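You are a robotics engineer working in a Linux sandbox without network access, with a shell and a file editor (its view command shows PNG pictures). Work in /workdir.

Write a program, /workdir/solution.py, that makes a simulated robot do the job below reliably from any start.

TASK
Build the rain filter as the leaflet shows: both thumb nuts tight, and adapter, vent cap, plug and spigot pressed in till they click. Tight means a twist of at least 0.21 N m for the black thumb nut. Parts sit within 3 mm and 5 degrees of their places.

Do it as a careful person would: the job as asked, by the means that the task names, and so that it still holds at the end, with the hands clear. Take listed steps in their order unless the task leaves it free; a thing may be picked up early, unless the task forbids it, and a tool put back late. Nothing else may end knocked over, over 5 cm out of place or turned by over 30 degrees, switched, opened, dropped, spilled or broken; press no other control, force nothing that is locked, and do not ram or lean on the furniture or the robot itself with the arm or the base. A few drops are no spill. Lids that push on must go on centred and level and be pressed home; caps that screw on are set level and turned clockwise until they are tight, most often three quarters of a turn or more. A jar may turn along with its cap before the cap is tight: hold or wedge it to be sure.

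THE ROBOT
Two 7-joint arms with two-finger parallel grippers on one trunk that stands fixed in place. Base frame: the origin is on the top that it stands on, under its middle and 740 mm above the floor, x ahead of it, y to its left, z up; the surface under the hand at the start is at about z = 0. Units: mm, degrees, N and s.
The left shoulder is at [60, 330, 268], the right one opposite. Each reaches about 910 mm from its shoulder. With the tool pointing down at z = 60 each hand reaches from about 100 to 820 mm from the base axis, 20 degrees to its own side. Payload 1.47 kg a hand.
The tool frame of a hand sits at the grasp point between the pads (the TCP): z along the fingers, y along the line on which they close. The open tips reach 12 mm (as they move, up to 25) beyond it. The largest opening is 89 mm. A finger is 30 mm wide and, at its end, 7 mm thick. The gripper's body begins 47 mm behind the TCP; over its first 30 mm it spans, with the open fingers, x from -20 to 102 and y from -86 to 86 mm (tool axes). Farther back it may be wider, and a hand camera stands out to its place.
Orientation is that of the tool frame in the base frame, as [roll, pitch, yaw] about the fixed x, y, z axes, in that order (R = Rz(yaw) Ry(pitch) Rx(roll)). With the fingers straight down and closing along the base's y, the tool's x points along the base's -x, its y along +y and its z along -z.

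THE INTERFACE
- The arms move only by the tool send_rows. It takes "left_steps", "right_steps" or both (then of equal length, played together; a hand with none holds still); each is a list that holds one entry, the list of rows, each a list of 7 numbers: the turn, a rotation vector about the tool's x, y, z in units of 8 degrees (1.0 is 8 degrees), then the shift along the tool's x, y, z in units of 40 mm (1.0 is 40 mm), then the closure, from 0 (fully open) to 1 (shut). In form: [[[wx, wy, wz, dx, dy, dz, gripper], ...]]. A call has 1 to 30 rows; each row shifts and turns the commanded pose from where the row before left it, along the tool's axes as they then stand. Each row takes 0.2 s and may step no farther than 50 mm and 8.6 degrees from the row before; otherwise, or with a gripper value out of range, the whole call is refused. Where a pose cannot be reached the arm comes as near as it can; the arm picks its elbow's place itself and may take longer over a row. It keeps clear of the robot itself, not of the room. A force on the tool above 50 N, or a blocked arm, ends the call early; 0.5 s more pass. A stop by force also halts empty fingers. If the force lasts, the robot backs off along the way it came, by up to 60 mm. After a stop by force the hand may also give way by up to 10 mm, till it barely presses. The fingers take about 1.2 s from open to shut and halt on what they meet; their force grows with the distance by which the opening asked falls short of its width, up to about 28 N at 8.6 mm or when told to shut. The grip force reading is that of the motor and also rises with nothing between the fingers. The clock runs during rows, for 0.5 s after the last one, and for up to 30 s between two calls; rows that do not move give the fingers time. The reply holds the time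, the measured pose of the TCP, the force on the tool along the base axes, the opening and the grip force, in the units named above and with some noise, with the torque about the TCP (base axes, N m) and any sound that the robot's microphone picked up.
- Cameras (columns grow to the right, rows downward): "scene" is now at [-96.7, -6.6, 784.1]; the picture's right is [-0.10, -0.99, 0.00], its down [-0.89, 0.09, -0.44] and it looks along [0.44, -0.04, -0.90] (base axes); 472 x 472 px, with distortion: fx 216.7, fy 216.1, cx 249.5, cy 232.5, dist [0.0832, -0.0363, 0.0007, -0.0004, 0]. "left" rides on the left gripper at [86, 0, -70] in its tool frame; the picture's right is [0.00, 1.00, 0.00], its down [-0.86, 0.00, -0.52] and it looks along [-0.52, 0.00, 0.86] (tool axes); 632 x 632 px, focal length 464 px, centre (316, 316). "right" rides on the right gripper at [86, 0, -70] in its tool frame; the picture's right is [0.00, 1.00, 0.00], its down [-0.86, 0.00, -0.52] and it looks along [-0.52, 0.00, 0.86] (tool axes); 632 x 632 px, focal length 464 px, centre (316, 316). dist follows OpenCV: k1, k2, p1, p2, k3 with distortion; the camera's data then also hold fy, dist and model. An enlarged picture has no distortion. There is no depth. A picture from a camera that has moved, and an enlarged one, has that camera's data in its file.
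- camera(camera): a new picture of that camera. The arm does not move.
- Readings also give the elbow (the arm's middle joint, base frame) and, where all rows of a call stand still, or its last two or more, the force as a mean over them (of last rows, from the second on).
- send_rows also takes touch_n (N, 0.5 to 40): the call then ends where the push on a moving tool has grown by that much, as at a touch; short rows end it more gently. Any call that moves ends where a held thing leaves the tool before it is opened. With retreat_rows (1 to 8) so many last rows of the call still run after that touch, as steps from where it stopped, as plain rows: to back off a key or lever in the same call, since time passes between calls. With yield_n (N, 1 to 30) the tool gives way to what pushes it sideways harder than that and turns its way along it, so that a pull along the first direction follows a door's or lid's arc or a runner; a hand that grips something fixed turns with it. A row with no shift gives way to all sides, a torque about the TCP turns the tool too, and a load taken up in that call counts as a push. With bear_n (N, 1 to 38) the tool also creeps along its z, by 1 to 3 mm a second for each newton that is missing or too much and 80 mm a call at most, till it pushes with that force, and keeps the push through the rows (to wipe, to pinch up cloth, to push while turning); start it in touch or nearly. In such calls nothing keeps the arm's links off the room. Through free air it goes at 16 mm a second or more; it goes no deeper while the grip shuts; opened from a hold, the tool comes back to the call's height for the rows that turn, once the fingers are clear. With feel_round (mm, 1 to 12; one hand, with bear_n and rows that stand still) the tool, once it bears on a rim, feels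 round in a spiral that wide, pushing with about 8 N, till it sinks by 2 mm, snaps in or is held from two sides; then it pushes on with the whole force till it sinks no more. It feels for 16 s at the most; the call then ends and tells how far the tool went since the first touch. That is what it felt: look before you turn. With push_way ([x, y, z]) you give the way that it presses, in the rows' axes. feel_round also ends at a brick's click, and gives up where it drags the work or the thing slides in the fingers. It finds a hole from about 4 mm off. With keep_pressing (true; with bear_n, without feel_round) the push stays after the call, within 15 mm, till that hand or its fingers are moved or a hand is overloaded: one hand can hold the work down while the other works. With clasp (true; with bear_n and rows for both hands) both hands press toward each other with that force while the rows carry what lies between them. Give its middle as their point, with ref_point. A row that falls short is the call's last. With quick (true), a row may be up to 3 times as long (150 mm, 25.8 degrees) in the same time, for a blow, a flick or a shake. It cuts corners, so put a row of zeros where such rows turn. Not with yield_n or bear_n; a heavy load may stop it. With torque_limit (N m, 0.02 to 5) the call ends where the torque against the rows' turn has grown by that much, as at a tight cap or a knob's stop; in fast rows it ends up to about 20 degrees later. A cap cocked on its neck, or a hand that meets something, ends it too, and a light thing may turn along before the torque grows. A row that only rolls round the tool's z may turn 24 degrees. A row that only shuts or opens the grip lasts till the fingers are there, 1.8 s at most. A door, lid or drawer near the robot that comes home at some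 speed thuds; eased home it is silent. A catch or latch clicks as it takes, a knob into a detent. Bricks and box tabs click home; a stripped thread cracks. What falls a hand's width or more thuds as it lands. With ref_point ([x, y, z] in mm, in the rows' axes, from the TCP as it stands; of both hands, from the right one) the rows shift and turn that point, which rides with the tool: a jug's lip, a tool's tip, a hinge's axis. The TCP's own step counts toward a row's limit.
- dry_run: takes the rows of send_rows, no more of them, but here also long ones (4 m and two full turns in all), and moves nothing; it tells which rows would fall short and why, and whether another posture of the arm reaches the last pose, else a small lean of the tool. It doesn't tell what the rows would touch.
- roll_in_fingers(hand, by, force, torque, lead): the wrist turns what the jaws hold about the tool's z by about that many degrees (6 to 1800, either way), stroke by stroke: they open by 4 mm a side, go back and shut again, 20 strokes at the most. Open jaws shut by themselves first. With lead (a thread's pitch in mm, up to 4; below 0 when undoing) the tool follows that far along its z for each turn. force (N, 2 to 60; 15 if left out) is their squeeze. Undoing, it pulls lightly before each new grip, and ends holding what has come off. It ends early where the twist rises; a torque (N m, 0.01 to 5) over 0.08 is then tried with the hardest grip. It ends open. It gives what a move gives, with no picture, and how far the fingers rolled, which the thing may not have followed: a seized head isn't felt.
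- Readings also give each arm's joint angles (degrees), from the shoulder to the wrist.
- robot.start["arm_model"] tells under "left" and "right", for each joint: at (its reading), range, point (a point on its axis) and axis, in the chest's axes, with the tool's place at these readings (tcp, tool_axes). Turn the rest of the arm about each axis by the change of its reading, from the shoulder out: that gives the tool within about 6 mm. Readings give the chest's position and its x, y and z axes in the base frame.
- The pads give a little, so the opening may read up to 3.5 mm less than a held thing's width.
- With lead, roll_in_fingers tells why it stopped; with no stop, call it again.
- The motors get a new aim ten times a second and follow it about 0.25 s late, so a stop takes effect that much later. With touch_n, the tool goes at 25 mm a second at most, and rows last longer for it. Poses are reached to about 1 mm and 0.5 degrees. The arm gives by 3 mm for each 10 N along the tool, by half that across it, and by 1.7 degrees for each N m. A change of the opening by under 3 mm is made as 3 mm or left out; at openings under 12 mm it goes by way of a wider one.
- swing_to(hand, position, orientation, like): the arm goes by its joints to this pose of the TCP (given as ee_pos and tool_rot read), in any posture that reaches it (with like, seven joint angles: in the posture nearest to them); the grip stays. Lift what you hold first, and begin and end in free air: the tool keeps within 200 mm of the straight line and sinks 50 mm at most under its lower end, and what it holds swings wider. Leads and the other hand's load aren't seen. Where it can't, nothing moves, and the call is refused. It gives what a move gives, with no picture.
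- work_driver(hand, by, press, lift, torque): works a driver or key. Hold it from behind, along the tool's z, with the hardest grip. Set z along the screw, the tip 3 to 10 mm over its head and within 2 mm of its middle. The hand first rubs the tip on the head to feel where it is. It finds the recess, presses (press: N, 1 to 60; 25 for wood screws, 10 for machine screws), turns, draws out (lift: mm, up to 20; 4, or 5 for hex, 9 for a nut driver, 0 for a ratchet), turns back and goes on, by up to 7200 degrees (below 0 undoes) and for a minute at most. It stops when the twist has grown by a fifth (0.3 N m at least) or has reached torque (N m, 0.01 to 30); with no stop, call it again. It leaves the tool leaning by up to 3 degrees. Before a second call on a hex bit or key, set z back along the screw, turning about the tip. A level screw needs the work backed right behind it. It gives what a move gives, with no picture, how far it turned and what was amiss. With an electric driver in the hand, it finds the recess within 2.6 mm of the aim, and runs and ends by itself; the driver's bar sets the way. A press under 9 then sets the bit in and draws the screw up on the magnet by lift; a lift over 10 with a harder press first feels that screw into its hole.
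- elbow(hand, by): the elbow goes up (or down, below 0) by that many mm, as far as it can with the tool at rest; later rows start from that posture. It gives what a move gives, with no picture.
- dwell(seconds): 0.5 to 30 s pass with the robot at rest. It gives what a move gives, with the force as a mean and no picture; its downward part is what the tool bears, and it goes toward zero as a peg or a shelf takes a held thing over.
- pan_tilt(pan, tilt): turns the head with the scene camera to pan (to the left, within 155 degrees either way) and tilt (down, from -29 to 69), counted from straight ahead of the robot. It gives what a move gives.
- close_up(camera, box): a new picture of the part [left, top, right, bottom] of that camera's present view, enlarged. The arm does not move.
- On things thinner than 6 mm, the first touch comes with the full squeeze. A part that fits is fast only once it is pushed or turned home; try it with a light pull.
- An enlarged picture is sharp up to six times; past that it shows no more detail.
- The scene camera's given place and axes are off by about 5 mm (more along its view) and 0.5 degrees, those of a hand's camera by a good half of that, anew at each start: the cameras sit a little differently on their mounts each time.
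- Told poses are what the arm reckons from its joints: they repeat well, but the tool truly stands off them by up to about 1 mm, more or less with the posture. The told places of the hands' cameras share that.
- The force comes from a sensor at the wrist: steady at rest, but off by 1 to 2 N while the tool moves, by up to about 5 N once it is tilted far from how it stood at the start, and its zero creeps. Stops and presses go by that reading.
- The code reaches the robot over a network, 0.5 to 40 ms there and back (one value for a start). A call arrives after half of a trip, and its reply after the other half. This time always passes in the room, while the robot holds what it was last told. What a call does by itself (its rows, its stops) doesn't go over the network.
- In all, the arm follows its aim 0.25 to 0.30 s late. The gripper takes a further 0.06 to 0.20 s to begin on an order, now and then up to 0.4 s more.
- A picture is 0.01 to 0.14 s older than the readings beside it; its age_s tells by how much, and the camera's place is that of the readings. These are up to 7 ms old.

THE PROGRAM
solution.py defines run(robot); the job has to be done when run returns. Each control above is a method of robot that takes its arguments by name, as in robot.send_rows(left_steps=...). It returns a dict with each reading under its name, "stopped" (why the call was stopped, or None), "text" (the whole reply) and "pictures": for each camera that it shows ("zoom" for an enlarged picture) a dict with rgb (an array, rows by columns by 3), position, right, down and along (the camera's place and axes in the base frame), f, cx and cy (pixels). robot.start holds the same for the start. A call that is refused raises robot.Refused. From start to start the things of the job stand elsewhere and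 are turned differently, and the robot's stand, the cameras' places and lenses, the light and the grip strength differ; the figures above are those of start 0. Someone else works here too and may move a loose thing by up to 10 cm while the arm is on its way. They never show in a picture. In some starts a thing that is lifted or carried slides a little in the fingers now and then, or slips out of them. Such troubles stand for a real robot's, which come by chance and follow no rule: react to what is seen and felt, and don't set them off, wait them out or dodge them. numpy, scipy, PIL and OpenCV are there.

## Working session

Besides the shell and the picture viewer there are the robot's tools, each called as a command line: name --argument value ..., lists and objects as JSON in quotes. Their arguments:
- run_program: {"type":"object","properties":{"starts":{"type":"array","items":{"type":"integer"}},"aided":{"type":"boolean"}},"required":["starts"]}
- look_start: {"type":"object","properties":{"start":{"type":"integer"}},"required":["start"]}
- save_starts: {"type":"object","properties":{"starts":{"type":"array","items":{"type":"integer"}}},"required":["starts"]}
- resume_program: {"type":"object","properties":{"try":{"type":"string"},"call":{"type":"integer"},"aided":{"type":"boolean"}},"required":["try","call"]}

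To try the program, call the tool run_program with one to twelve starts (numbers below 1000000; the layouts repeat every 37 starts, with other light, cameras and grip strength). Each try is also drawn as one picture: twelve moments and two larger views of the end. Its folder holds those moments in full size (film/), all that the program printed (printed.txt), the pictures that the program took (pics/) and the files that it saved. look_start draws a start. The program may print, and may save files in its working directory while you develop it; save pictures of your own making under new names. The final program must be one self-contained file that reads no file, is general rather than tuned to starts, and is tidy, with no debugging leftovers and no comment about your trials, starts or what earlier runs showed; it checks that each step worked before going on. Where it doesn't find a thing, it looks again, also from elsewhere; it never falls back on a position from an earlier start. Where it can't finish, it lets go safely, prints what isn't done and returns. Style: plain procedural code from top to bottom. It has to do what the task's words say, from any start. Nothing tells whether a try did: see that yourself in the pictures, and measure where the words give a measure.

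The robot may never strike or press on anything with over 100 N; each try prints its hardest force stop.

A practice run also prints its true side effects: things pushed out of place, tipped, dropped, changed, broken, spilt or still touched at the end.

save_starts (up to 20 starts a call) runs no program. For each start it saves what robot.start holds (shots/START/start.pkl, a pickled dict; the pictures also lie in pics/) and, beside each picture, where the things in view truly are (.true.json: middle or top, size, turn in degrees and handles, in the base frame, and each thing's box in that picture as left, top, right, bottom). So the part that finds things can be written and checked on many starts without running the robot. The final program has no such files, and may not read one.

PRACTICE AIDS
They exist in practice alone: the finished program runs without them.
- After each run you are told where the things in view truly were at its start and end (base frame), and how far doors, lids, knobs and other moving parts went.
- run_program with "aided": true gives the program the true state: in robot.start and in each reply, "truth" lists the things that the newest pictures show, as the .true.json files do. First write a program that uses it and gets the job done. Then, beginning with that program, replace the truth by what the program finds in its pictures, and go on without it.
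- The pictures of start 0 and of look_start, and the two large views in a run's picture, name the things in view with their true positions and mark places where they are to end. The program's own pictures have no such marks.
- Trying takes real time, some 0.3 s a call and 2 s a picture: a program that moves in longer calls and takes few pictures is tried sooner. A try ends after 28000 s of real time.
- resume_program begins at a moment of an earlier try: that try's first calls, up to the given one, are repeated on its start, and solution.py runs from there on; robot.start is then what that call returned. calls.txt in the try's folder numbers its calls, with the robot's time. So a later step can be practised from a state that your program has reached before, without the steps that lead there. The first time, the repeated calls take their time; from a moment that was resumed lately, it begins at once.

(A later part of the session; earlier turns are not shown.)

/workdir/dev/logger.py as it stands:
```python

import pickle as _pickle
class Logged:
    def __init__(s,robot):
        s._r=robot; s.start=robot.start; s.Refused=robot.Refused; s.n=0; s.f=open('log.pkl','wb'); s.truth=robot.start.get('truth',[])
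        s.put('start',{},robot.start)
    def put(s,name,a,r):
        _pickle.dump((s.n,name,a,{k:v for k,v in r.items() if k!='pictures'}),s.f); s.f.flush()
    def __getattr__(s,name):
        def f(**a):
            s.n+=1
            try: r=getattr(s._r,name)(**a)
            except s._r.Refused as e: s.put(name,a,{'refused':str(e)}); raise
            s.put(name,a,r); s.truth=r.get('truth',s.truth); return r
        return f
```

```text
[643 934s]   plan plug right lean 90 span 26 open 33 cost 8.5 staged False 3.1s
[648 941s]   find plug n=1 0.75 0.1s at [ 305.3 -631.    20.5] err [ 0.3  0.  -0.5] tilt 90/90
[652 944s]   find plug n=2 0.73 0.2s at [ 305.3 -630.9   20.5] err [ 0.3  0.1 -0.5] tilt 90/90
[657 951s]   feel short -0.1 F [ 0.9 -0.1  0.6] 
[660 954s]   took w=26.0 at [ 305.5 -631.2   91.1] err [ 0.5 -0.2  0.1] tilt 90/90
[660 954s]   !! put: no free way for the right arm
plug: no free way for the right arm
[660 954s]   !! put: no free way for the right arm
plug: no free way for the right arm
[660 954s]   !! put: no free way for the right arm
plug: no free way for the right arm
[660 954s]   !! put: no free way for the right arm
plug: no free way for the right arm
[662 961s]   hold [0.7 0.  0. ] at [ 305.7 -630.8   58.4] err [ 0.7  0.2 -0.6] tilt 90/90
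[664 962s]   hold [0.7 0.  0. ] at [ 305.5 -631.    35.2] err [ 0.5 -0.  -0.8] tilt 90/90
[667 967s]   feel short 4.5 F [0.8 1.5 0.2] 
[669 969s]   plan plug right lean 90 span 26 open 33 cost 8.7 staged False 3.2s
[674 976s]   find plug n=1 0.72 0.1s at [ 306.2 -632.    20.3] err [ 1.2 -0.  -0.7] tilt 90/90
[676 978s]   find plug n=2 0.70 0.2s at [ 306.2 -632.    20.3] err [ 1.2  0.  -0.7] tilt 90/90
[680 983s]   feel short -0.3 F [0.7 0.7 0. ] 
[683 986s]   took w=26.0 at [ 306.5 -631.5   90.8] err [ 1.5  0.5 -1.2] tilt 90/90
[683 986s]   !! put: no free way for the right arm
plug: no free way for the right arm
[683 986s]   !! put: no free way for the right arm
plug: no free way for the right arm
[683 986s]   !! mount: the plug could not be fitted
giving up: the plug could not be fitted
[685 990s]   hold [0.7 0.  0. ] at [ 306.1 -632.1   58.1] err [ 1.1 -0.1 -0.9] tilt 90/90
[688 992s]   hold [0.7 0.  0. ] at [ 306.6 -631.2   35.9] err [ 0.6 -0.2 -1.1] tilt 90/90
[694 999s]   feel short 3.9 F [1.  0.3 1.1] 
not done: plug, spigot
[699 1007s] END

start 27: the program ran to its end; ended at 249 s after 134 calls; force stops 0; side effects: none; picture: runs/016_start27/film.png
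truly, at the start (base frame, mm): weir plate middle [365.0, 400.0, 44.0], turned -90.0 degrees; coarse screen middle [365.0, 358.0, 44.0], turned -90.0 degrees; fine screen middle [365.0, 442.0, 44.0], turned -90.0 degrees; leaf basket middle [119.0, 126.0, 36.0], turned -128.0 degrees; float ball middle [463.0, -176.0, 18.0], turned -166.0 degrees; filter lid middle [390.0, 140.0, 64.0], turned -90.0 degrees; black thumb nut middle [371.0, -165.0, 16.0], turned -49.0 degrees; black thumb nut middle [171.0, 14.0, 8.0], turned 88.0 degrees; vent cap middle [238.0, -37.0, 12.0], turned 142.0 degrees; drain plug middle [327.0, -114.0, 21.0], turned -94.0 degrees; hose spigot middle [256.0, -132.0, 21.0], turned -79.0 degrees; filter leaflet middle [573.0, 238.0, 133.0], turned -84.0 degrees; folded crew t-shirt middle [359.0, 688.0, 29.0], turned -89.0 degrees; folded crew t-shirt middle [366.0, 691.0, 9.0], turned -91.0 degrees
truly, at the end (base frame, mm): weir plate middle [365.0, 400.0, 44.0], turned -90.0 degrees; coarse screen middle [365.0, 358.0, 44.0], turned -90.0 degrees; fine screen middle [365.0, 442.0, 44.0], turned -90.0 degrees; leaf basket middle [259.0, 211.0, 56.0], turned -157.0 degrees; float ball middle [463.0, -176.0, 18.0], turned -166.0 degrees; filter lid middle [390.0, 140.0, 64.0], turned -90.0 degrees; black thumb nut middle [371.0, -165.0, 16.0], turned -49.0 degrees; black thumb nut middle [171.0, 14.0, 8.0], turned 88.0 degrees; downspout adapter middle [162.0, 446.0, 22.0], turned -125.0 degrees; vent cap middle [238.0, -37.0, 12.0], turned 142.0 degrees; drain plug middle [327.0, -114.0, 21.0], turned -94.0 degrees; hose spigot middle [256.0, -132.0, 21.0], turned -79.0 degrees
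all left lean 0 span 36 open 58 cost 3.2 staged False 0.6s
[119 183s]   !! take: no free way for the left arm
ball: no free way for the left arm
[119 183s]   plan ball left lean 0 span 36 open 58 cost 2.4 staged False 0.6s
[120 189s]   !! take: no free way for the left arm
ball: no free way for the left arm
[120 189s]   plan ball left lean 0 span 36 open 58 cost 2.4 staged False 0.6s
[121 194s]   !! take: no free way for the left arm
ball: no free way for the left arm
[121 194s]   plan ball left lean 0 span 36 open 58 cost 2.4 staged False 0.6s
[122 199s]   !! take: no free way for the left arm
ball: no free way for the left arm
[122 199s]   plan ball left lean 0 span 36 open 58 cost 2.4 staged False 0.6s
[123 204s]   !! take: no free way for the left arm
ball: no free way for the left arm
[123 204s]   plan ball left lean 0 span 36 open 58 cost 2.4 staged False 0.5s
[124 209s]   !! take: no free way for the left arm
ball: no free way for the left arm
[124 209s]   plan ball left lean 0 span 36 open 58 cost 2.4 staged False 0.5s
[125 214s]   !! take: no free way for the left arm
ball: no free way for the left arm
[125 214s]   plan ball left lean 0 span 36 open 58 cost 2.4 staged False 0.5s
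[126 218s]   !! take: no free way for the left arm
ball: no free way for the left arm
[126 218s]   plan ball left lean 0 span 36 open 58 cost 2.4 staged False 0.5s
[127 223s]   !! take: no free way for the left arm
ball: no free way for the left arm
[127 223s]   plan ball left lean 0 span 36 open 58 cost 2.4 staged False 0.5s
[128 228s]   !! take: no free way for the left arm
ball: no free way for the left arm
[128 228s]   plan ball left lean 0 span 36 open 58 cost 2.4 staged False 0.5s
[129 232s]   !! take: no free way for the left arm
ball: no free way for the left arm
[129 232s]   plan ball left lean 0 span 36 open 58 cost 2.4 staged False 0.5s
[130 236s]   !! take: no free way for the left arm
ball: no free way for the left arm
[130 236s]   plan ball left lean 0 span 36 open 58 cost 2.4 staged False 0.5s
[131 241s]   !! take: no free way for the left arm
ball: no free way for the left arm
[131 241s]   plan ball left lean 0 span 36 open 58 cost 2.4 staged False 0.5s
[132 245s]   !! take: no free way for the left arm
ball: no free way for the left arm
[132 245s]   !! mount: the ball could not be fitted
giving up: the ball could not be fitted
not done: ball, weir plate, coarse screen, fine screen, lid, first nut, second nut, adapter, vent cap, plug, spigot
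[134 249s] END

start 33: the program ran to its end; ended at 986 s after 681 calls; force stops 0; side effects: none; picture: runs/016_start33/film.png
truly, at the start (base frame, mm): weir plate middle [365.0, -100.0, 44.0], turned -90.0 degrees; coarse screen middle [365.0, -142.0, 44.0], turned -90.0 degrees; fine screen middle [365.0, -58.0, 44.0], turned -90.0 degrees; leaf basket middle [195.0, -108.0, 36.0], turned -38.0 degrees; float ball middle [411.0, -743.0, 18.0], turned 81.0 degrees; filter lid middle [390.0, -360.0, 64.0], turned -90.0 degrees; black thumb nut middle [338.0, -510.0, 8.0], turned 104.0 degrees; black thumb nut middle [480.0, -662.0, 8.0], turned -89.0 degrees; downspout adapter middle [518.0, -73.0, 22.0], turned -43.0 degrees; vent cap middle [90.0, -618.0, 10.0], turned -28.0 degrees; drain plug middle [270.0, -639.0, 21.0], turned 114.0 degrees; hose spigot middle [233.0, -664.0, 25.0], turned -90.0 degrees; brass thumb nut middle [250.0, -985.0, 113.0], turned -90.0 degrees; cracked roller middle [245.0, -850.0, 20.0], turned -90.0 degrees; folded crew t-shirt middle [359.0, 188.0, 29.0], turned -89.0 degrees; steel roller middle [250.0, -985.0, 78.0], turned 90.0 degrees
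truly, at the end (base frame, mm): weir plate middle [261.0, -340.0, 56.0], turned -90.0 degrees; leaf basket middle [260.0, -288.0, 56.0], turned -22.0 degrees; filter lid middle [260.0, -361.0, 109.0], turned -90.0 degrees; black thumb nut middle [260.0, -222.0, 108.0], turned -42.0 degrees; downspout adapter middle [260.0, -289.0, 124.0], turned -91.0 degrees; drain plug middle [272.0, -640.0, 21.0], turned 114.0 degrees; hose spigot middle [243.0, -40.0, 13.0], turned 90.0 degrees
d: it found no way there; nothing moved
plug: swing_to was refused: it found no way there; nothing moved
[599 880s]   !! put: swing_to was refused: it found no way there; nothing moved
plug: swing_to was refused: it found no way there; nothing moved
[605 891s]   hold [0.6 0.1 0. ] at [ 272.7 -637.    58.1] err [ 1.7  1.  -0.9] tilt 91/90
[607 892s]   hold [0.6 0.1 0. ] at [ 272.1 -636.3   35.1] err [ 2.1  0.7 -0.9] tilt 91/90
[613 899s]   feel short 4.2 F [-0.3  0.9  1.1] 
[615 902s]   plan plug right lean 90 span 26 open 48 cost 8.6 staged False 2.5s
[619 908s]   find plug n=1 0.71 0.1s at [ 273.  -638.2   19.9] err [ 1.   0.8 -1.1] tilt 90/90
[623 911s]   find plug n=2 0.68 0.2s at [ 273.1 -638.3   19.9] err [ 1.1  0.7 -1.1] tilt 90/90
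[628 917s]   feel short -0.8 F [-0.1  0.1 -0.1] 
[631 920s]   took w=26.0 at [ 272.7 -638.7   90.2] err [ 1.7  0.3 -0.8] tilt 90/90
[631 920s]   !! put: no free way for the right arm
plug: no free way for the right arm
[631 920s]   !! put: no free way for the right arm
plug: no free way for the right arm
[631 920s]   !! put: no free way for the right arm
plug: no free way for the right arm
[631 920s]   !! put: no free way for the right arm
plug: no free way for the right arm
[633 927s]   hold [0.7 0.  0. ] at [ 273.3 -638.3   58. ] err [ 1.3  0.7 -1. ] tilt 90/90
[635 928s]   hold [0.7 0.  0. ] at [ 272.9 -638.4   34.9] err [ 0.9  0.6 -1.1] tilt 90/90
[640 934s]   feel short 4.2 F [0.1 0.4 0.1] 
[642 937s]   plan plug right lean 80 span 26 open 33 cost 9.6 staged False 2.7s
[647 944s]   find plug n=1 0.72 0.1s at [ 274.1 -639.5   20. ] err [ 2.1  0.5 -1. ] tilt 90/90
[649 945s]   find plug n=2 0.71 0.2s at [ 273.8 -639.3   20. ] err [ 1.8  0.7 -1. ] tilt 90/90
[654 951s]   feel short -0.6 F [ 0.3  0.1 -0.2] 
[657 954s]   took w=26.0 at [ 272.2 -639.1   90.5] err [ 1.2  0.9 -0.5] tilt 90/90
[662 963s]   !! put: swing_to was refused: it found no way there; nothing moved
plug: swing_to was refused: it found no way there; nothing moved
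[663 963s]   !! put: swing_to was refused: it found no way there; nothing moved
plug: swing_to was refused: it found no way there; nothing moved
[663 963s]   !! mount: the plug could not be fitted
giving up: the plug could not be fitted
[668 970s]   hold [0.6 0.  0. ] at [ 273.  -638.9   57.9] err [ 1.   1.1 -1.1] tilt 90/90
[670 971s]   hold [0.6 0.  0. ] at [ 272.9 -638.6   35. ] err [ 0.9  0.4 -1. ] tilt 90/90
[676 978s]   feel short 4.2 F [0.1 0.2 0.4] 
not done: plug, spigot
[681 986s] END

start 34: the program ran to its end; ended at 551 s after 365 calls; force stops 0; side effects: none; picture: runs/016_start34/film.png
truly, at the start (base frame, mm): weir plate middle [365.0, 700.0, 44.0], turned -90.0 degrees; coarse screen middle [365.0, 658.0, 44.0], turned -90.0 degrees; fine screen middle [365.0, 742.0, 44.0], turned -90.0 degrees; float ball middle [478.0, 446.0, 18.0], turned -101.0 degrees; filter lid middle [390.0, 440.0, 64.0], turned -90.0 degrees; black thumb nut middle [144.0, 171.0, 8.0], turned -130.0 degrees; black thumb nut middle [376.0, 289.0, 8.0], turned -165.0 degrees; vent cap middle [28.0, 144.0, 10.0], turned 37.0 degrees; drain plug middle [268.0, 210.0, 22.0], turned -88.0 degrees; hose spigot middle [275.0, 140.0, 21.0], turned -68.0 degrees; brass thumb nut middle [250.0, -185.0, 113.0], turned -90.0 degrees; cracked roller middle [245.0, -50.0, 20.0], turned -90.0 degrees; steel roller middle [250.0, -185.0, 78.0], turned 90.0 degrees; filter leaflet middle [635.0, 382.0, 133.0], turned -87.0 degrees; nylon roller middle [250.0, -185.0, 44.0], turned 90.0 degrees
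truly, at the end (base frame, mm): weir plate middle [261.0, 460.0, 56.0], turned -90.0 degrees; leaf basket middle [260.0, 512.0, 56.0], turned 13.0 degrees; filter lid middle [261.0, 440.0, 109.0], turned -90.0 degrees; black thumb nut middle [260.0, 578.0, 108.0], turned -41.0 degrees; black thumb nut middle [376.0, 289.0, 8.0], turned -165.0 degrees; downspout adapter middle [130.0, 703.0, 22.0], turned 64.0 degrees; vent cap middle [28.0, 144.0, 10.0], turned 37.0 degrees; drain plug middle [268.0, 210.0, 22.0], turned -88.0 degrees; hose spigot middle [275.0, 140.0, 21.0], turned -68.0 degrees
ut right lean 0 span 29.4 open 51 cost 2.8 staged False 0.4s
[351 486s]   !! take: no free way for the right arm
second nut: no free way for the right arm
[351 486s]   plan second nut right lean 0 span 29.4 open 51 cost 2.8 staged False 0.4s
[352 491s]   !! take: no free way for the right arm
second nut: no free way for the right arm
[352 491s]   plan second nut right lean 0 span 29.4 open 51 cost 2.8 staged False 0.4s
[353 496s]   !! take: no free way for the right arm
second nut: no free way for the right arm
[353 496s]   plan second nut right lean 0 span 29.4 open 51 cost 2.8 staged False 0.3s
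[354 501s]   !! take: no free way for the right arm
second nut: no free way for the right arm
[354 501s]   plan second nut right lean 0 span 29.4 open 51 cost 2.8 staged False 0.4s
[355 505s]   !! take: no free way for the right arm
second nut: no free way for the right arm
[355 505s]   plan second nut right lean 0 span 29.4 open 51 cost 2.8 staged False 0.4s
[356 511s]   !! take: no free way for the right arm
second nut: no free way for the right arm
[356 511s]   plan second nut right lean 0 span 29.4 open 51 cost 2.8 staged False 0.4s
[357 516s]   !! take: no free way for the right arm
second nut: no free way for the right arm
[357 516s]   plan second nut right lean 0 span 29.4 open 51 cost 2.8 staged False 0.4s
[358 521s]   !! take: no free way for the right arm
second nut: no free way for the right arm
[358 521s]   plan second nut right lean 0 span 29.4 open 51 cost 2.8 staged False 0.4s
[359 526s]   !! take: no free way for the right arm
second nut: no free way for the right arm
[359 526s]   plan second nut right lean 0 span 29.4 open 51 cost 2.8 staged False 0.4s
[360 531s]   !! take: no free way for the right arm
second nut: no free way for the right arm
[360 531s]   plan second nut right lean 0 span 29.4 open 51 cost 2.8 staged False 0.4s
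[361 536s]   !! take: no free way for the right arm
second nut: no free way for the right arm
[361 536s]   plan second nut right lean 0 span 29.4 open 51 cost 2.8 staged False 0.4s
[362 541s]   !! take: no free way for the right arm
second nut: no free way for the right arm
[362 541s]   plan second nut right lean 0 span 29.4 open 51 cost 2.8 staged False 0.4s
[363 546s]   !! take: no free way for the right arm
second nut: no free way for the right arm
[363 546s]   !! mount: the second nut could not be fitted
giving up: the second nut could not be fitted
not done: second nut, adapter, vent cap, plug, spigot
[365 551s] END
```

```bash
cd /workdir; ls; wc -l src/*.py dev/*.py; cat dev/build.sh dev/dbg.sh; ls runs | tail -20
```

```text
__pycache__
dev
pics
runs
shots
solution.py
src
start0
v
   197 src/a_geometry.py
   101 src/b_shapes.py
   103 src/c_arm.py
   236 src/d_moves.py
   134 src/e_grips.py
   127 src/f_fitting.py
   179 src/g_finding.py
    99 src/h_looking.py
   441 src/i_steps.py
    37 dev/ba.py
    31 dev/ba1.py
    37 dev/ba2.py
    33 dev/base0.py
    74 dev/calib0.py
    19 dev/calls.py
    46 dev/data.py
    54 dev/debug.py
    57 dev/exp1.py
    83 dev/exp2.py
   106 dev/exp3.py
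    35 dev/geo.py
    10 dev/lib.py
    15 dev/logger.py
    13 dev/mont.py
    24 dev/old10.py
   147 dev/old_finding.py
    20 dev/plan_all.py
    22 dev/probe.py
    21 dev/states.py
     8 dev/sub.py
    17 dev/surv.py
    18 dev/t1.py
    16 dev/t10.py
    14 dev/t11.py
    15 dev/t12.py
    18 dev/t13.py
    15 dev/t2.py
    11 dev/t3.py
    14 dev/t4.py
    19 dev/t5.py
    23 dev/t6.py
    18 dev/t7.py
    16 dev/t8.py
    14 dev/t9.py
    28 dev/truth.py
    22 dev/why.py
  2787 total
#!/bin/bash
# build.sh [extra files]: solution.py from src and the extras
cd /workdir; cat src/*.py "$@" > solution.py; python3 -m py_compile solution.py && wc -l solution.py
#!/bin/bash
cd /workdir; dev/build.sh dev/logger.py dev/truth.py dev/debug.py "$@"
014_start3
014_start31
014_start34
014_start4
014_start7
015_start0
015_start2
015_start5
016_start0
016_start1
016_start13
016_start16
016_start20
016_start25
016_start27
016_start3
016_start33
016_start34
016_start4
016_start7
```

```bash
cd /workdir; cat src/a_geometry.py src/b_shapes.py
```

```text
from types import SimpleNamespace

import cv2
import numpy as np
from scipy import ndimage
from scipy.optimize import least_squares
from scipy.sparse.csgraph import dijkstra
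from scipy.spatial.transform import Rotation

UP = np.array([0.0, 0.0, 1.0])


# ---------------------------------------------------------------- poses (4 x 4, mm and degrees)

def frame(place=(0, 0, 0), axes=None):
    pose = np.eye(4)
    pose[:3, 3] = place
    if axes is not None:
        pose[:3, :3] = axes
    return pose


def shift(x=0.0, y=0.0, z=0.0):
    return frame((x, y, z))


def turn(x=0.0, y=0.0, z=0.0):
    """The pose that turns by this rotation vector."""
    return frame(axes=cv2.Rodrigues(np.radians([float(x), float(y), float(z)]))[0])


def inverse(pose):
    return frame(-pose[:3, :3].T @ pose[:3, 3], pose[:3, :3].T)


def carry(pose, points):
    return np.asarray(points, float) @ pose[:3, :3].T + pose[:3, 3]


def carry_each(poses, points):
    return points @ poses[:, :3, :3].transpose(0, 2, 1) + poses[:, None, :3, 3]


def turn_of(pose):
    return np.degrees(Rotation.from_matrix(pose[:3, :3]).as_rotvec())


def nudged(pose, by):
    """The pose shifted by by[:3] and turned by by[3:], both in its own axes."""
    return pose @ shift(*by[:3]) @ turn(*by[3:])


def unit(v):
    return v / np.maximum(np.linalg.norm(v, axis=-1, keepdims=True), 1e-9)


def heading(v):
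    return np.degrees(np.arctan2(v[1], v[0]))


# ---------------------------------------------------------------- shapes: lists of prisms

def prism(half_x, half_y, low, high, corner=0.0, wall=0.0, at=None, edges=True):
    """An upright prism on a rounded rectangle; hollow if it has a wall."""
    at = np.eye(4) if at is None else at
    return dict(half=np.array([half_x, half_y, (high - low) / 2]), corner=corner, wall=wall,
                at=at @ shift(z=(low + high) / 2), edges=edges)


def block(xs, ys, zs, **more):
    middle = shift(np.mean(xs), np.mean(ys))
    return prism(np.ptp(xs) / 2, np.ptp(ys) / 2, min(zs), max(zs), at=middle, **more)


def rod(radius, low, high, bore=0.0, **more):
    return prism(radius, radius, low, high, radius, radius - bore if bore else 0.0, **more)


def ball(radius, at=None):
    return rod(radius, -radius, radius, at=at, edges="ball")


def placed(shape, pose):
    return [dict(solid, at=pose @ solid["at"]) for solid in shape]


def distance(shape, points):
    """Signed distance of each point from the shape."""
    points = np.asarray(points, np.float32)
    nearest = np.full(points.shape[:-1], 1e3, np.float32)
    for solid in shape:
        at = solid["at"].astype(np.float32)
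        local = np.abs((points - at[:3, 3]) @ at[:3, :3]) - solid["half"].astype(np.float32)
        x, y, z = local[..., 0] + solid["corner"], local[..., 1] + solid["corner"], local[..., 2]
        if solid["edges"] == "ball":
            nearest = np.minimum(nearest, np.sqrt(x * x + y * y + (z + solid["corner"]) ** 2) - solid["corner"])
            continue
        side = np.hypot(np.maximum(x, 0), np.maximum(y, 0)) + np.minimum(np.maximum(x, y), 0) - solid["corner"]
        if solid["wall"]:
            side = np.abs(side + solid["wall"] / 2) - solid["wall"] / 2
        away = np.hypot(np.maximum(side, 0), np.maximum(z, 0)) + np.minimum(np.maximum(side, z), 0)
        nearest = np.minimum(nearest, away)
    return nearest


def clearance(shape, points, radii=0.0, enough=30.0):
    """For each set of points (or balls), its least distance from the shape, up to enough."""
    flat = np.asarray(points, np.float32).reshape(-1, 3)
    gaps = np.full(len(flat), 1e3, np.float32)
    low, high, beyond = flat.min(0), flat.max(0), enough + np.max(radii)
    x, y, z = flat.T.copy()
    for solid in shape:
        middle, reach = solid["at"][:3, 3], np.abs(solid["at"][:3, :3]) @ solid["half"] + beyond
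        if (middle + reach > low).all() and (middle - reach < high).all():
            near = np.flatnonzero((np.abs(x - float(middle[0])) < reach[0]) & (np.abs(y - float(middle[1])) < reach[1])
                                  & (np.abs(z - float(middle[2])) < reach[2]))
            gaps[near] = np.minimum(gaps[near], distance([solid], flat[near]))
    return np.minimum((gaps.reshape(np.shape(points)[:-1]) - radii).min(-1), enough)


def loop(half_x, half_y, corner, step):
    """Points and tangents round a rounded rectangle."""
    points, tangents = [], []
    for k in range(4):
        out = np.array([np.cos(k * np.pi / 2), np.sin(k * np.pi / 2)])
        along = np.array([-out[1], out[0]])
        reach, span = ((half_x, half_y - corner), (half_y, half_x - corner))[k % 2]
        count = int(round(2 * span / step))
        for s in (np.arange(count) + 0.5) / max(count, 1) * 2 - 1:
            points.append(out * reach + along * span * s)
            tangents.append(along)
        count = int(np.ceil(corner * np.pi / 2 / step))
        for a in (np.arange(count) + 0.5) / max(count, 1) * np.pi / 2:
            points.append(out * (reach - corner + corner * np.cos(a)) + along * (span + corner * np.sin(a)))
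            tangents.append(along * np.cos(a) - out * np.sin(a))
    return np.reshape(points, (-1, 2)), np.reshape(tangents, (-1, 2))


def outline(shape, eye, step):
    """Points and tangents on the edges of a shape, and on its contours as seen from eye."""
    points, tangents = [], []
    for solid in shape:
        if not solid["edges"]:
            continue
        (half_x, half_y, half_z), corner, wall = solid["half"], solid["corner"], solid["wall"]
        seen_from = carry(inverse(solid["at"]), eye)
        own, ways = [], []
        if solid["edges"] == "ball":
            far = np.linalg.norm(seen_from)
            ring, way = loop(*[half_x * np.sqrt(1 - (half_x / far) ** 2)] * 3, step)
            across = unit(np.cross(seen_from, [0.6, 0.8, 0.0]))
            plane = np.array([across, np.cross(seen_from / far, across)])
            own, ways = [ring @ plane + seen_from * (half_x / far) ** 2], [way @ plane]
        else:
            for inset in (0.0, wall) if wall else (0.0,):
                ring, way = loop(half_x - inset, half_y - inset, max(corner - inset, 0), step)
                for z in {"top": [half_z], "bottom": [-half_z], "sides": []}.get(solid["edges"], [-half_z, half_z]):
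                    own.append(np.c_[ring, np.full(len(ring), z)])
                    ways.append(np.c_[way, np.zeros(len(ring))])
            posts = []
            if corner == 0:
                posts = [(half_x * a, half_y * b) for a in (-1, 1) for b in (-1, 1)]
            elif corner == half_x == half_y and np.hypot(*seen_from[:2]) > corner:
                graze = np.arccos(corner / np.hypot(*seen_from[:2]))
                bearing = np.arctan2(seen_from[1], seen_from[0])
                posts = [(corner * np.cos(a), corner * np.sin(a)) for a in (bearing - graze, bearing + graze)]
            count = int(round(2 * half_z / step)) if solid["edges"] in (True, "sides") else 0
            for post in posts if count else []:
                own.append(np.c_[np.tile(post, (count, 1)), ((np.arange(count) + 0.5) / count * 2 - 1) * half_z])
                ways.append(np.tile(UP, (count, 1)))
        if own:
            points.append(carry(solid["at"], np.vstack(own)))
            tangents.append(np.vstack(ways) @ solid["at"][:3, :3].T)
    return np.vstack(points), np.vstack(tangents)


def in_sight(points, eye, shape):
    """Which points the shape does not hide from eye."""
    if not len(points):
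        return np.zeros(0, bool)
    middle = points.mean(0)
    line = np.linspace(middle, eye, 12)
    beam = np.linspace(np.linalg.norm(points - middle, axis=1).max(), 0, 12) + np.linalg.norm(eye - middle) / 20
    apart = np.linalg.norm(np.array([solid["at"][:3, 3] for solid in shape])[:, None] - line, axis=2) - beam
    shape = [solid for solid, gap in zip(shape, apart.min(1)) if gap < np.linalg.norm(solid["half"])]
    way = unit(eye - points)
    whole = np.linalg.norm(eye - points, axis=1)
    gone = np.full(len(points), 0.6)
    free = np.ones(len(points), bool)
    for k in range(20):
        active = np.flatnonzero(free & (gone < whole - 5))
        if not len(active):
            break
        gap = distance(shape, points[active] + way[active] * gone[active, None])
        free[active] = gap > -0.08
        gone[active] += np.maximum(gap, 0.6 + 0.25 * k)
    return free


# ---------------------------------------------------------------- what the things look like

RIM = 95.0                     # top of the housing's walls
FLOOR = 20.0                   # its inner floor
STAND_TOP = 50.0               # where the lid lies at first
BASKET_Y, BALL_Y, STUD_Y = 72.0, -82.0, 138.0
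PORTS = {"plug": shift(-61, BASKET_Y, 42) @ turn(y=-90), "spigot": shift(-61, BALL_Y, 60) @ turn(y=-90)}
NUTS = ("first nut", "second nut")
SLOTS = {"weir plate": 20.0, "coarse screen": -10.0, "fine screen": -40.0}

HOUSING = [prism(49, 114, 0, RIM, wall=4.1, edges="top"), prism(45, 110, 0, FLOOR, edges=False),
           rod(30, 0, 30, 27.7, at=shift(y=BASKET_Y), edges="top"), rod(23.55, 0, 46, 21.2, at=shift(y=BALL_Y), edges="top"),
           *[rod(13, -13, 0, 9.6, at=port, edges="top") for port in PORTS.values()],
           *[block((-11.7, 11.7), (side * 114, side * 149.8), (0, 94.2), edges="top") for side in (-1, 1)],
           *[block((-11.6, 11.6), (side * 150, side * 171.8), (0, 4.4), edges="top") for side in (-1, 1)],
           *[rod(3.8, RIM, 114.5, at=shift(y=side * STUD_Y), edges="sides") for side in (-1, 1)],
           *[block((side * 39.5, side * 46), (-46.5, 26.5), (0, RIM), edges=False) for side in (-1, 1)]]
LID = [prism(49.2, 114, 0, 5, edges="top"), prism(5.2, 31.6, 5, 26.1, edges="top"), prism(6, 32, 5, 25, edges=False),
       rod(28, 5, 22.2, 25.5, at=shift(y=BASKET_Y), edges="top"), rod(6.4, 5, 17, at=shift(y=BALL_Y), edges="top"),
       *[block((-13.9, 13.9), (side * 114, side * 151.8), (0, 5), edges="top") for side in (-1, 1)],
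       *[rod(4.75, 0, 5, at=shift(y=side * STUD_Y), edges="top") for side in (-1, 1)]]
PLATE = [prism(44, 3, 0, 72)]
NUT = [rod(14.65, 4, 16), rod(8, 0, 4), rod(4.3, 0, 16, edges="ends")]
STOPPER = [rod(13, 0, 22), rod(8, -10, 0, edges="sides"), rod(6.7, -13, -10, edges="bottom")]
SHAPES = {
    "housing": HOUSING, "lid": LID, "weir plate": PLATE, "coarse screen": PLATE, "fine screen": PLATE,
    "basket": [rod(28, 58, 72, 25.7), rod(24.3, 0, 8), rod(26, 8, 58, 24, edges=False)],
    "ball": [ball(18)],
    "first nut": NUT, "second nut": NUT,
    "adapter": [prism(40.3, 28.9, 20, 43, 11, 2.6), rod(24.5, 0, 21.5, 20.5), rod(28.5, 20, 23, 22, edges=False),
                prism(40, 28.6, 20, 23, 11, 6, edges=False), *[block((side * 22, side * 36), (-24, 24), (20, 23), edges=False) for side in (-1, 1)]],
    "vent cap": [rod(12, 0, 16.3), rod(6.8, 0, 10, edges="bottom"), rod(5, 16, 18.6, edges=False)],
    "plug": STOPPER, "spigot": STOPPER + [rod(6.5, 22, 41), rod(3.9, -13, 41, edges="ends")],
    "stand": [prism(47, 100, 0, STAND_TOP)],
    "rack": [prism(52, 65, 0, 8, edges="top"), *[block((side * 45, side * 52), (-60, 60), (8, 30), edges="top") for side in (-1, 1)],
             *[rod(3.5, 8, 9, at=shift(y=y), edges="top") for y in (-20, 20)]],
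    "board": [prism(104.8, 69.8, 0, 8, edges="top"), rod(12.5, 8, 11, 10, at=shift(67.5, 36), edges="top"),
              *[rod(3.5, 8, 16.5, at=shift(5, y), edges="top") for y in (-36, 36)],
              *[block((-85, -52), (y - 2, y + 2), (8, 12.5), edges="top") for y in (-44, -28, 28, 44)]],
    "leaflet": [prism(148, 210, -3, 0, at=turn(y=-63) @ shift(148), edges="top"), block((20, 193), (-210, 210), (0, 30), edges=False)],
}
SHAPES["neighbours"] = [block((-150, 600), (-1400, -455), (0, 45)), block((-150, 600), (-1400, -560), (0, 120)),
                        block((220, 600), (-1400, -470), (0, 270)), block((-300, 600), (400, 1400), (0, 60))]
SHAPES["anything"] = [block((130, 740), (-1400, 1400), (0, 130)), block((220, 740), (-1400, 1400), (0, 275))]
BENCH = [block((-500, 1500), (-2000, 2000), (-100, 0)), block((735, 900), (-2000, 2000), (0, 1500))]
STAND = [rod(50, 0, 50), rod(36, 50, 85), block((-80, 67), (-32, 32), (80, 103)),
         rod(16, 0, 720, at=shift(-12, 0, 100) @ turn(y=-9)), block((-160, -70), (-45, 45), (740, 830)),
         *[rod(radius, 0, top, at=shift(60, y)) for y in (-330, 330) for radius, top in ((64, 22), (50, 160))]]
ARM_BASES = [rod(radius, low, high, at=shift(60, y)) for y in (-330, 330) for radius, low, high in ((72, 0, 200), (88, 200, 330))]
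HAND_HULL = np.array([[0, 0, 0], [105, 0, -80], [-57, 0, -100], [0, 0, -130], *[[x, y, -55] for x in (-15, 15) for y in (-86, 86)]])


def tip_reach(opening):
    """How far the finger tips reach beyond the TCP."""
    return np.sqrt(53 ** 2 - (opening / 2 - 9.6) ** 2) - 28.1


def pad_shape(opening):
    """The finger tips as the hand's camera sees them."""
    solids = []
    for side in (-1, 1):
        at = shift(0, side * opening / 2, tip_reach(opening) - 19.9) @ turn(x=-90 * side)
        solids += [prism(14.65, 18.63, 0, 2, 3, at=at), prism(15.65, 18.3, 2, 7, 1.2, at=at, edges="top")]
    return solids


def finger_shape(opening):
    tip, inner = tip_reach(opening), opening / 2
    knuckle = np.array([np.interp(opening, (0, 45, 89), (51, 70, 86)), np.interp(opening, (0, 45, 89), (-37, -49, -66))])
    solids = []
    for side in (-1, 1):
        link = (knuckle - (inner + 13, tip - 43)) * (side, 1)
        at = shift(0, side * (inner + 13), tip - 43) @ turn(x=-np.degrees(np.arctan2(link[0], link[1])))
        solids += [block((-15.3, 15.3), (side * inner, side * (inner + 7)), (tip - 41, tip)),
                   block((-9, 9), (side * (inner + 7), side * (inner + 13)), (tip - 41, tip - 10), edges=False),
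                   block((-15, 15), (side * (inner + 3), side * (inner + 15)), (-50, tip - 41), edges=False),
                   block((-8, 8), (0, side * 12), (0, np.hypot(*link)), edges=False) | dict(at=at @ shift(0, side * 6, np.hypot(*link) / 2))]
    return solids


def hand_shape(opening):
    return finger_shape(opening) + [prism(26, 52, -85, -47, 10), prism(36, 52, -150, -85, 25), rod(40, -200, -150),
                                    block((-57, -28), (-17, 17), (-119, -79)),
                                    prism(14, 14, -13, 13, at=shift(91, 0, -80) @ turn(y=-31)),
                                    prism(30, 6, -6, 6, at=shift(58, 0, -104) @ turn(y=-31))]


def skin(shape, step):
    """Points spread over the surface of a shape."""
    points = []
    for solid in shape:
        half_x, half_y, half_z = solid["half"]
        ring = np.vstack([loop(half_x, half_y, solid["corner"], step)[0],
                          [(a * half_x, b * half_y) for a in (-1, 1) for b in (-1, 1)] if not solid["corner"] else np.zeros((0, 2))])
        layers = [np.c_[ring, np.full(len(ring), z)] for z in np.linspace(-half_z, half_z, int(half_z / step) + 2)]
        if solid["edges"] == "ball":
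            layers = [np.c_[ring * np.cos(a), np.full(len(ring), half_z * np.sin(a))] for a in np.linspace(-1.5, 1.5, 9)]
        points.append(carry(solid["at"], np.vstack(layers)))
    return np.vstack(points)
```

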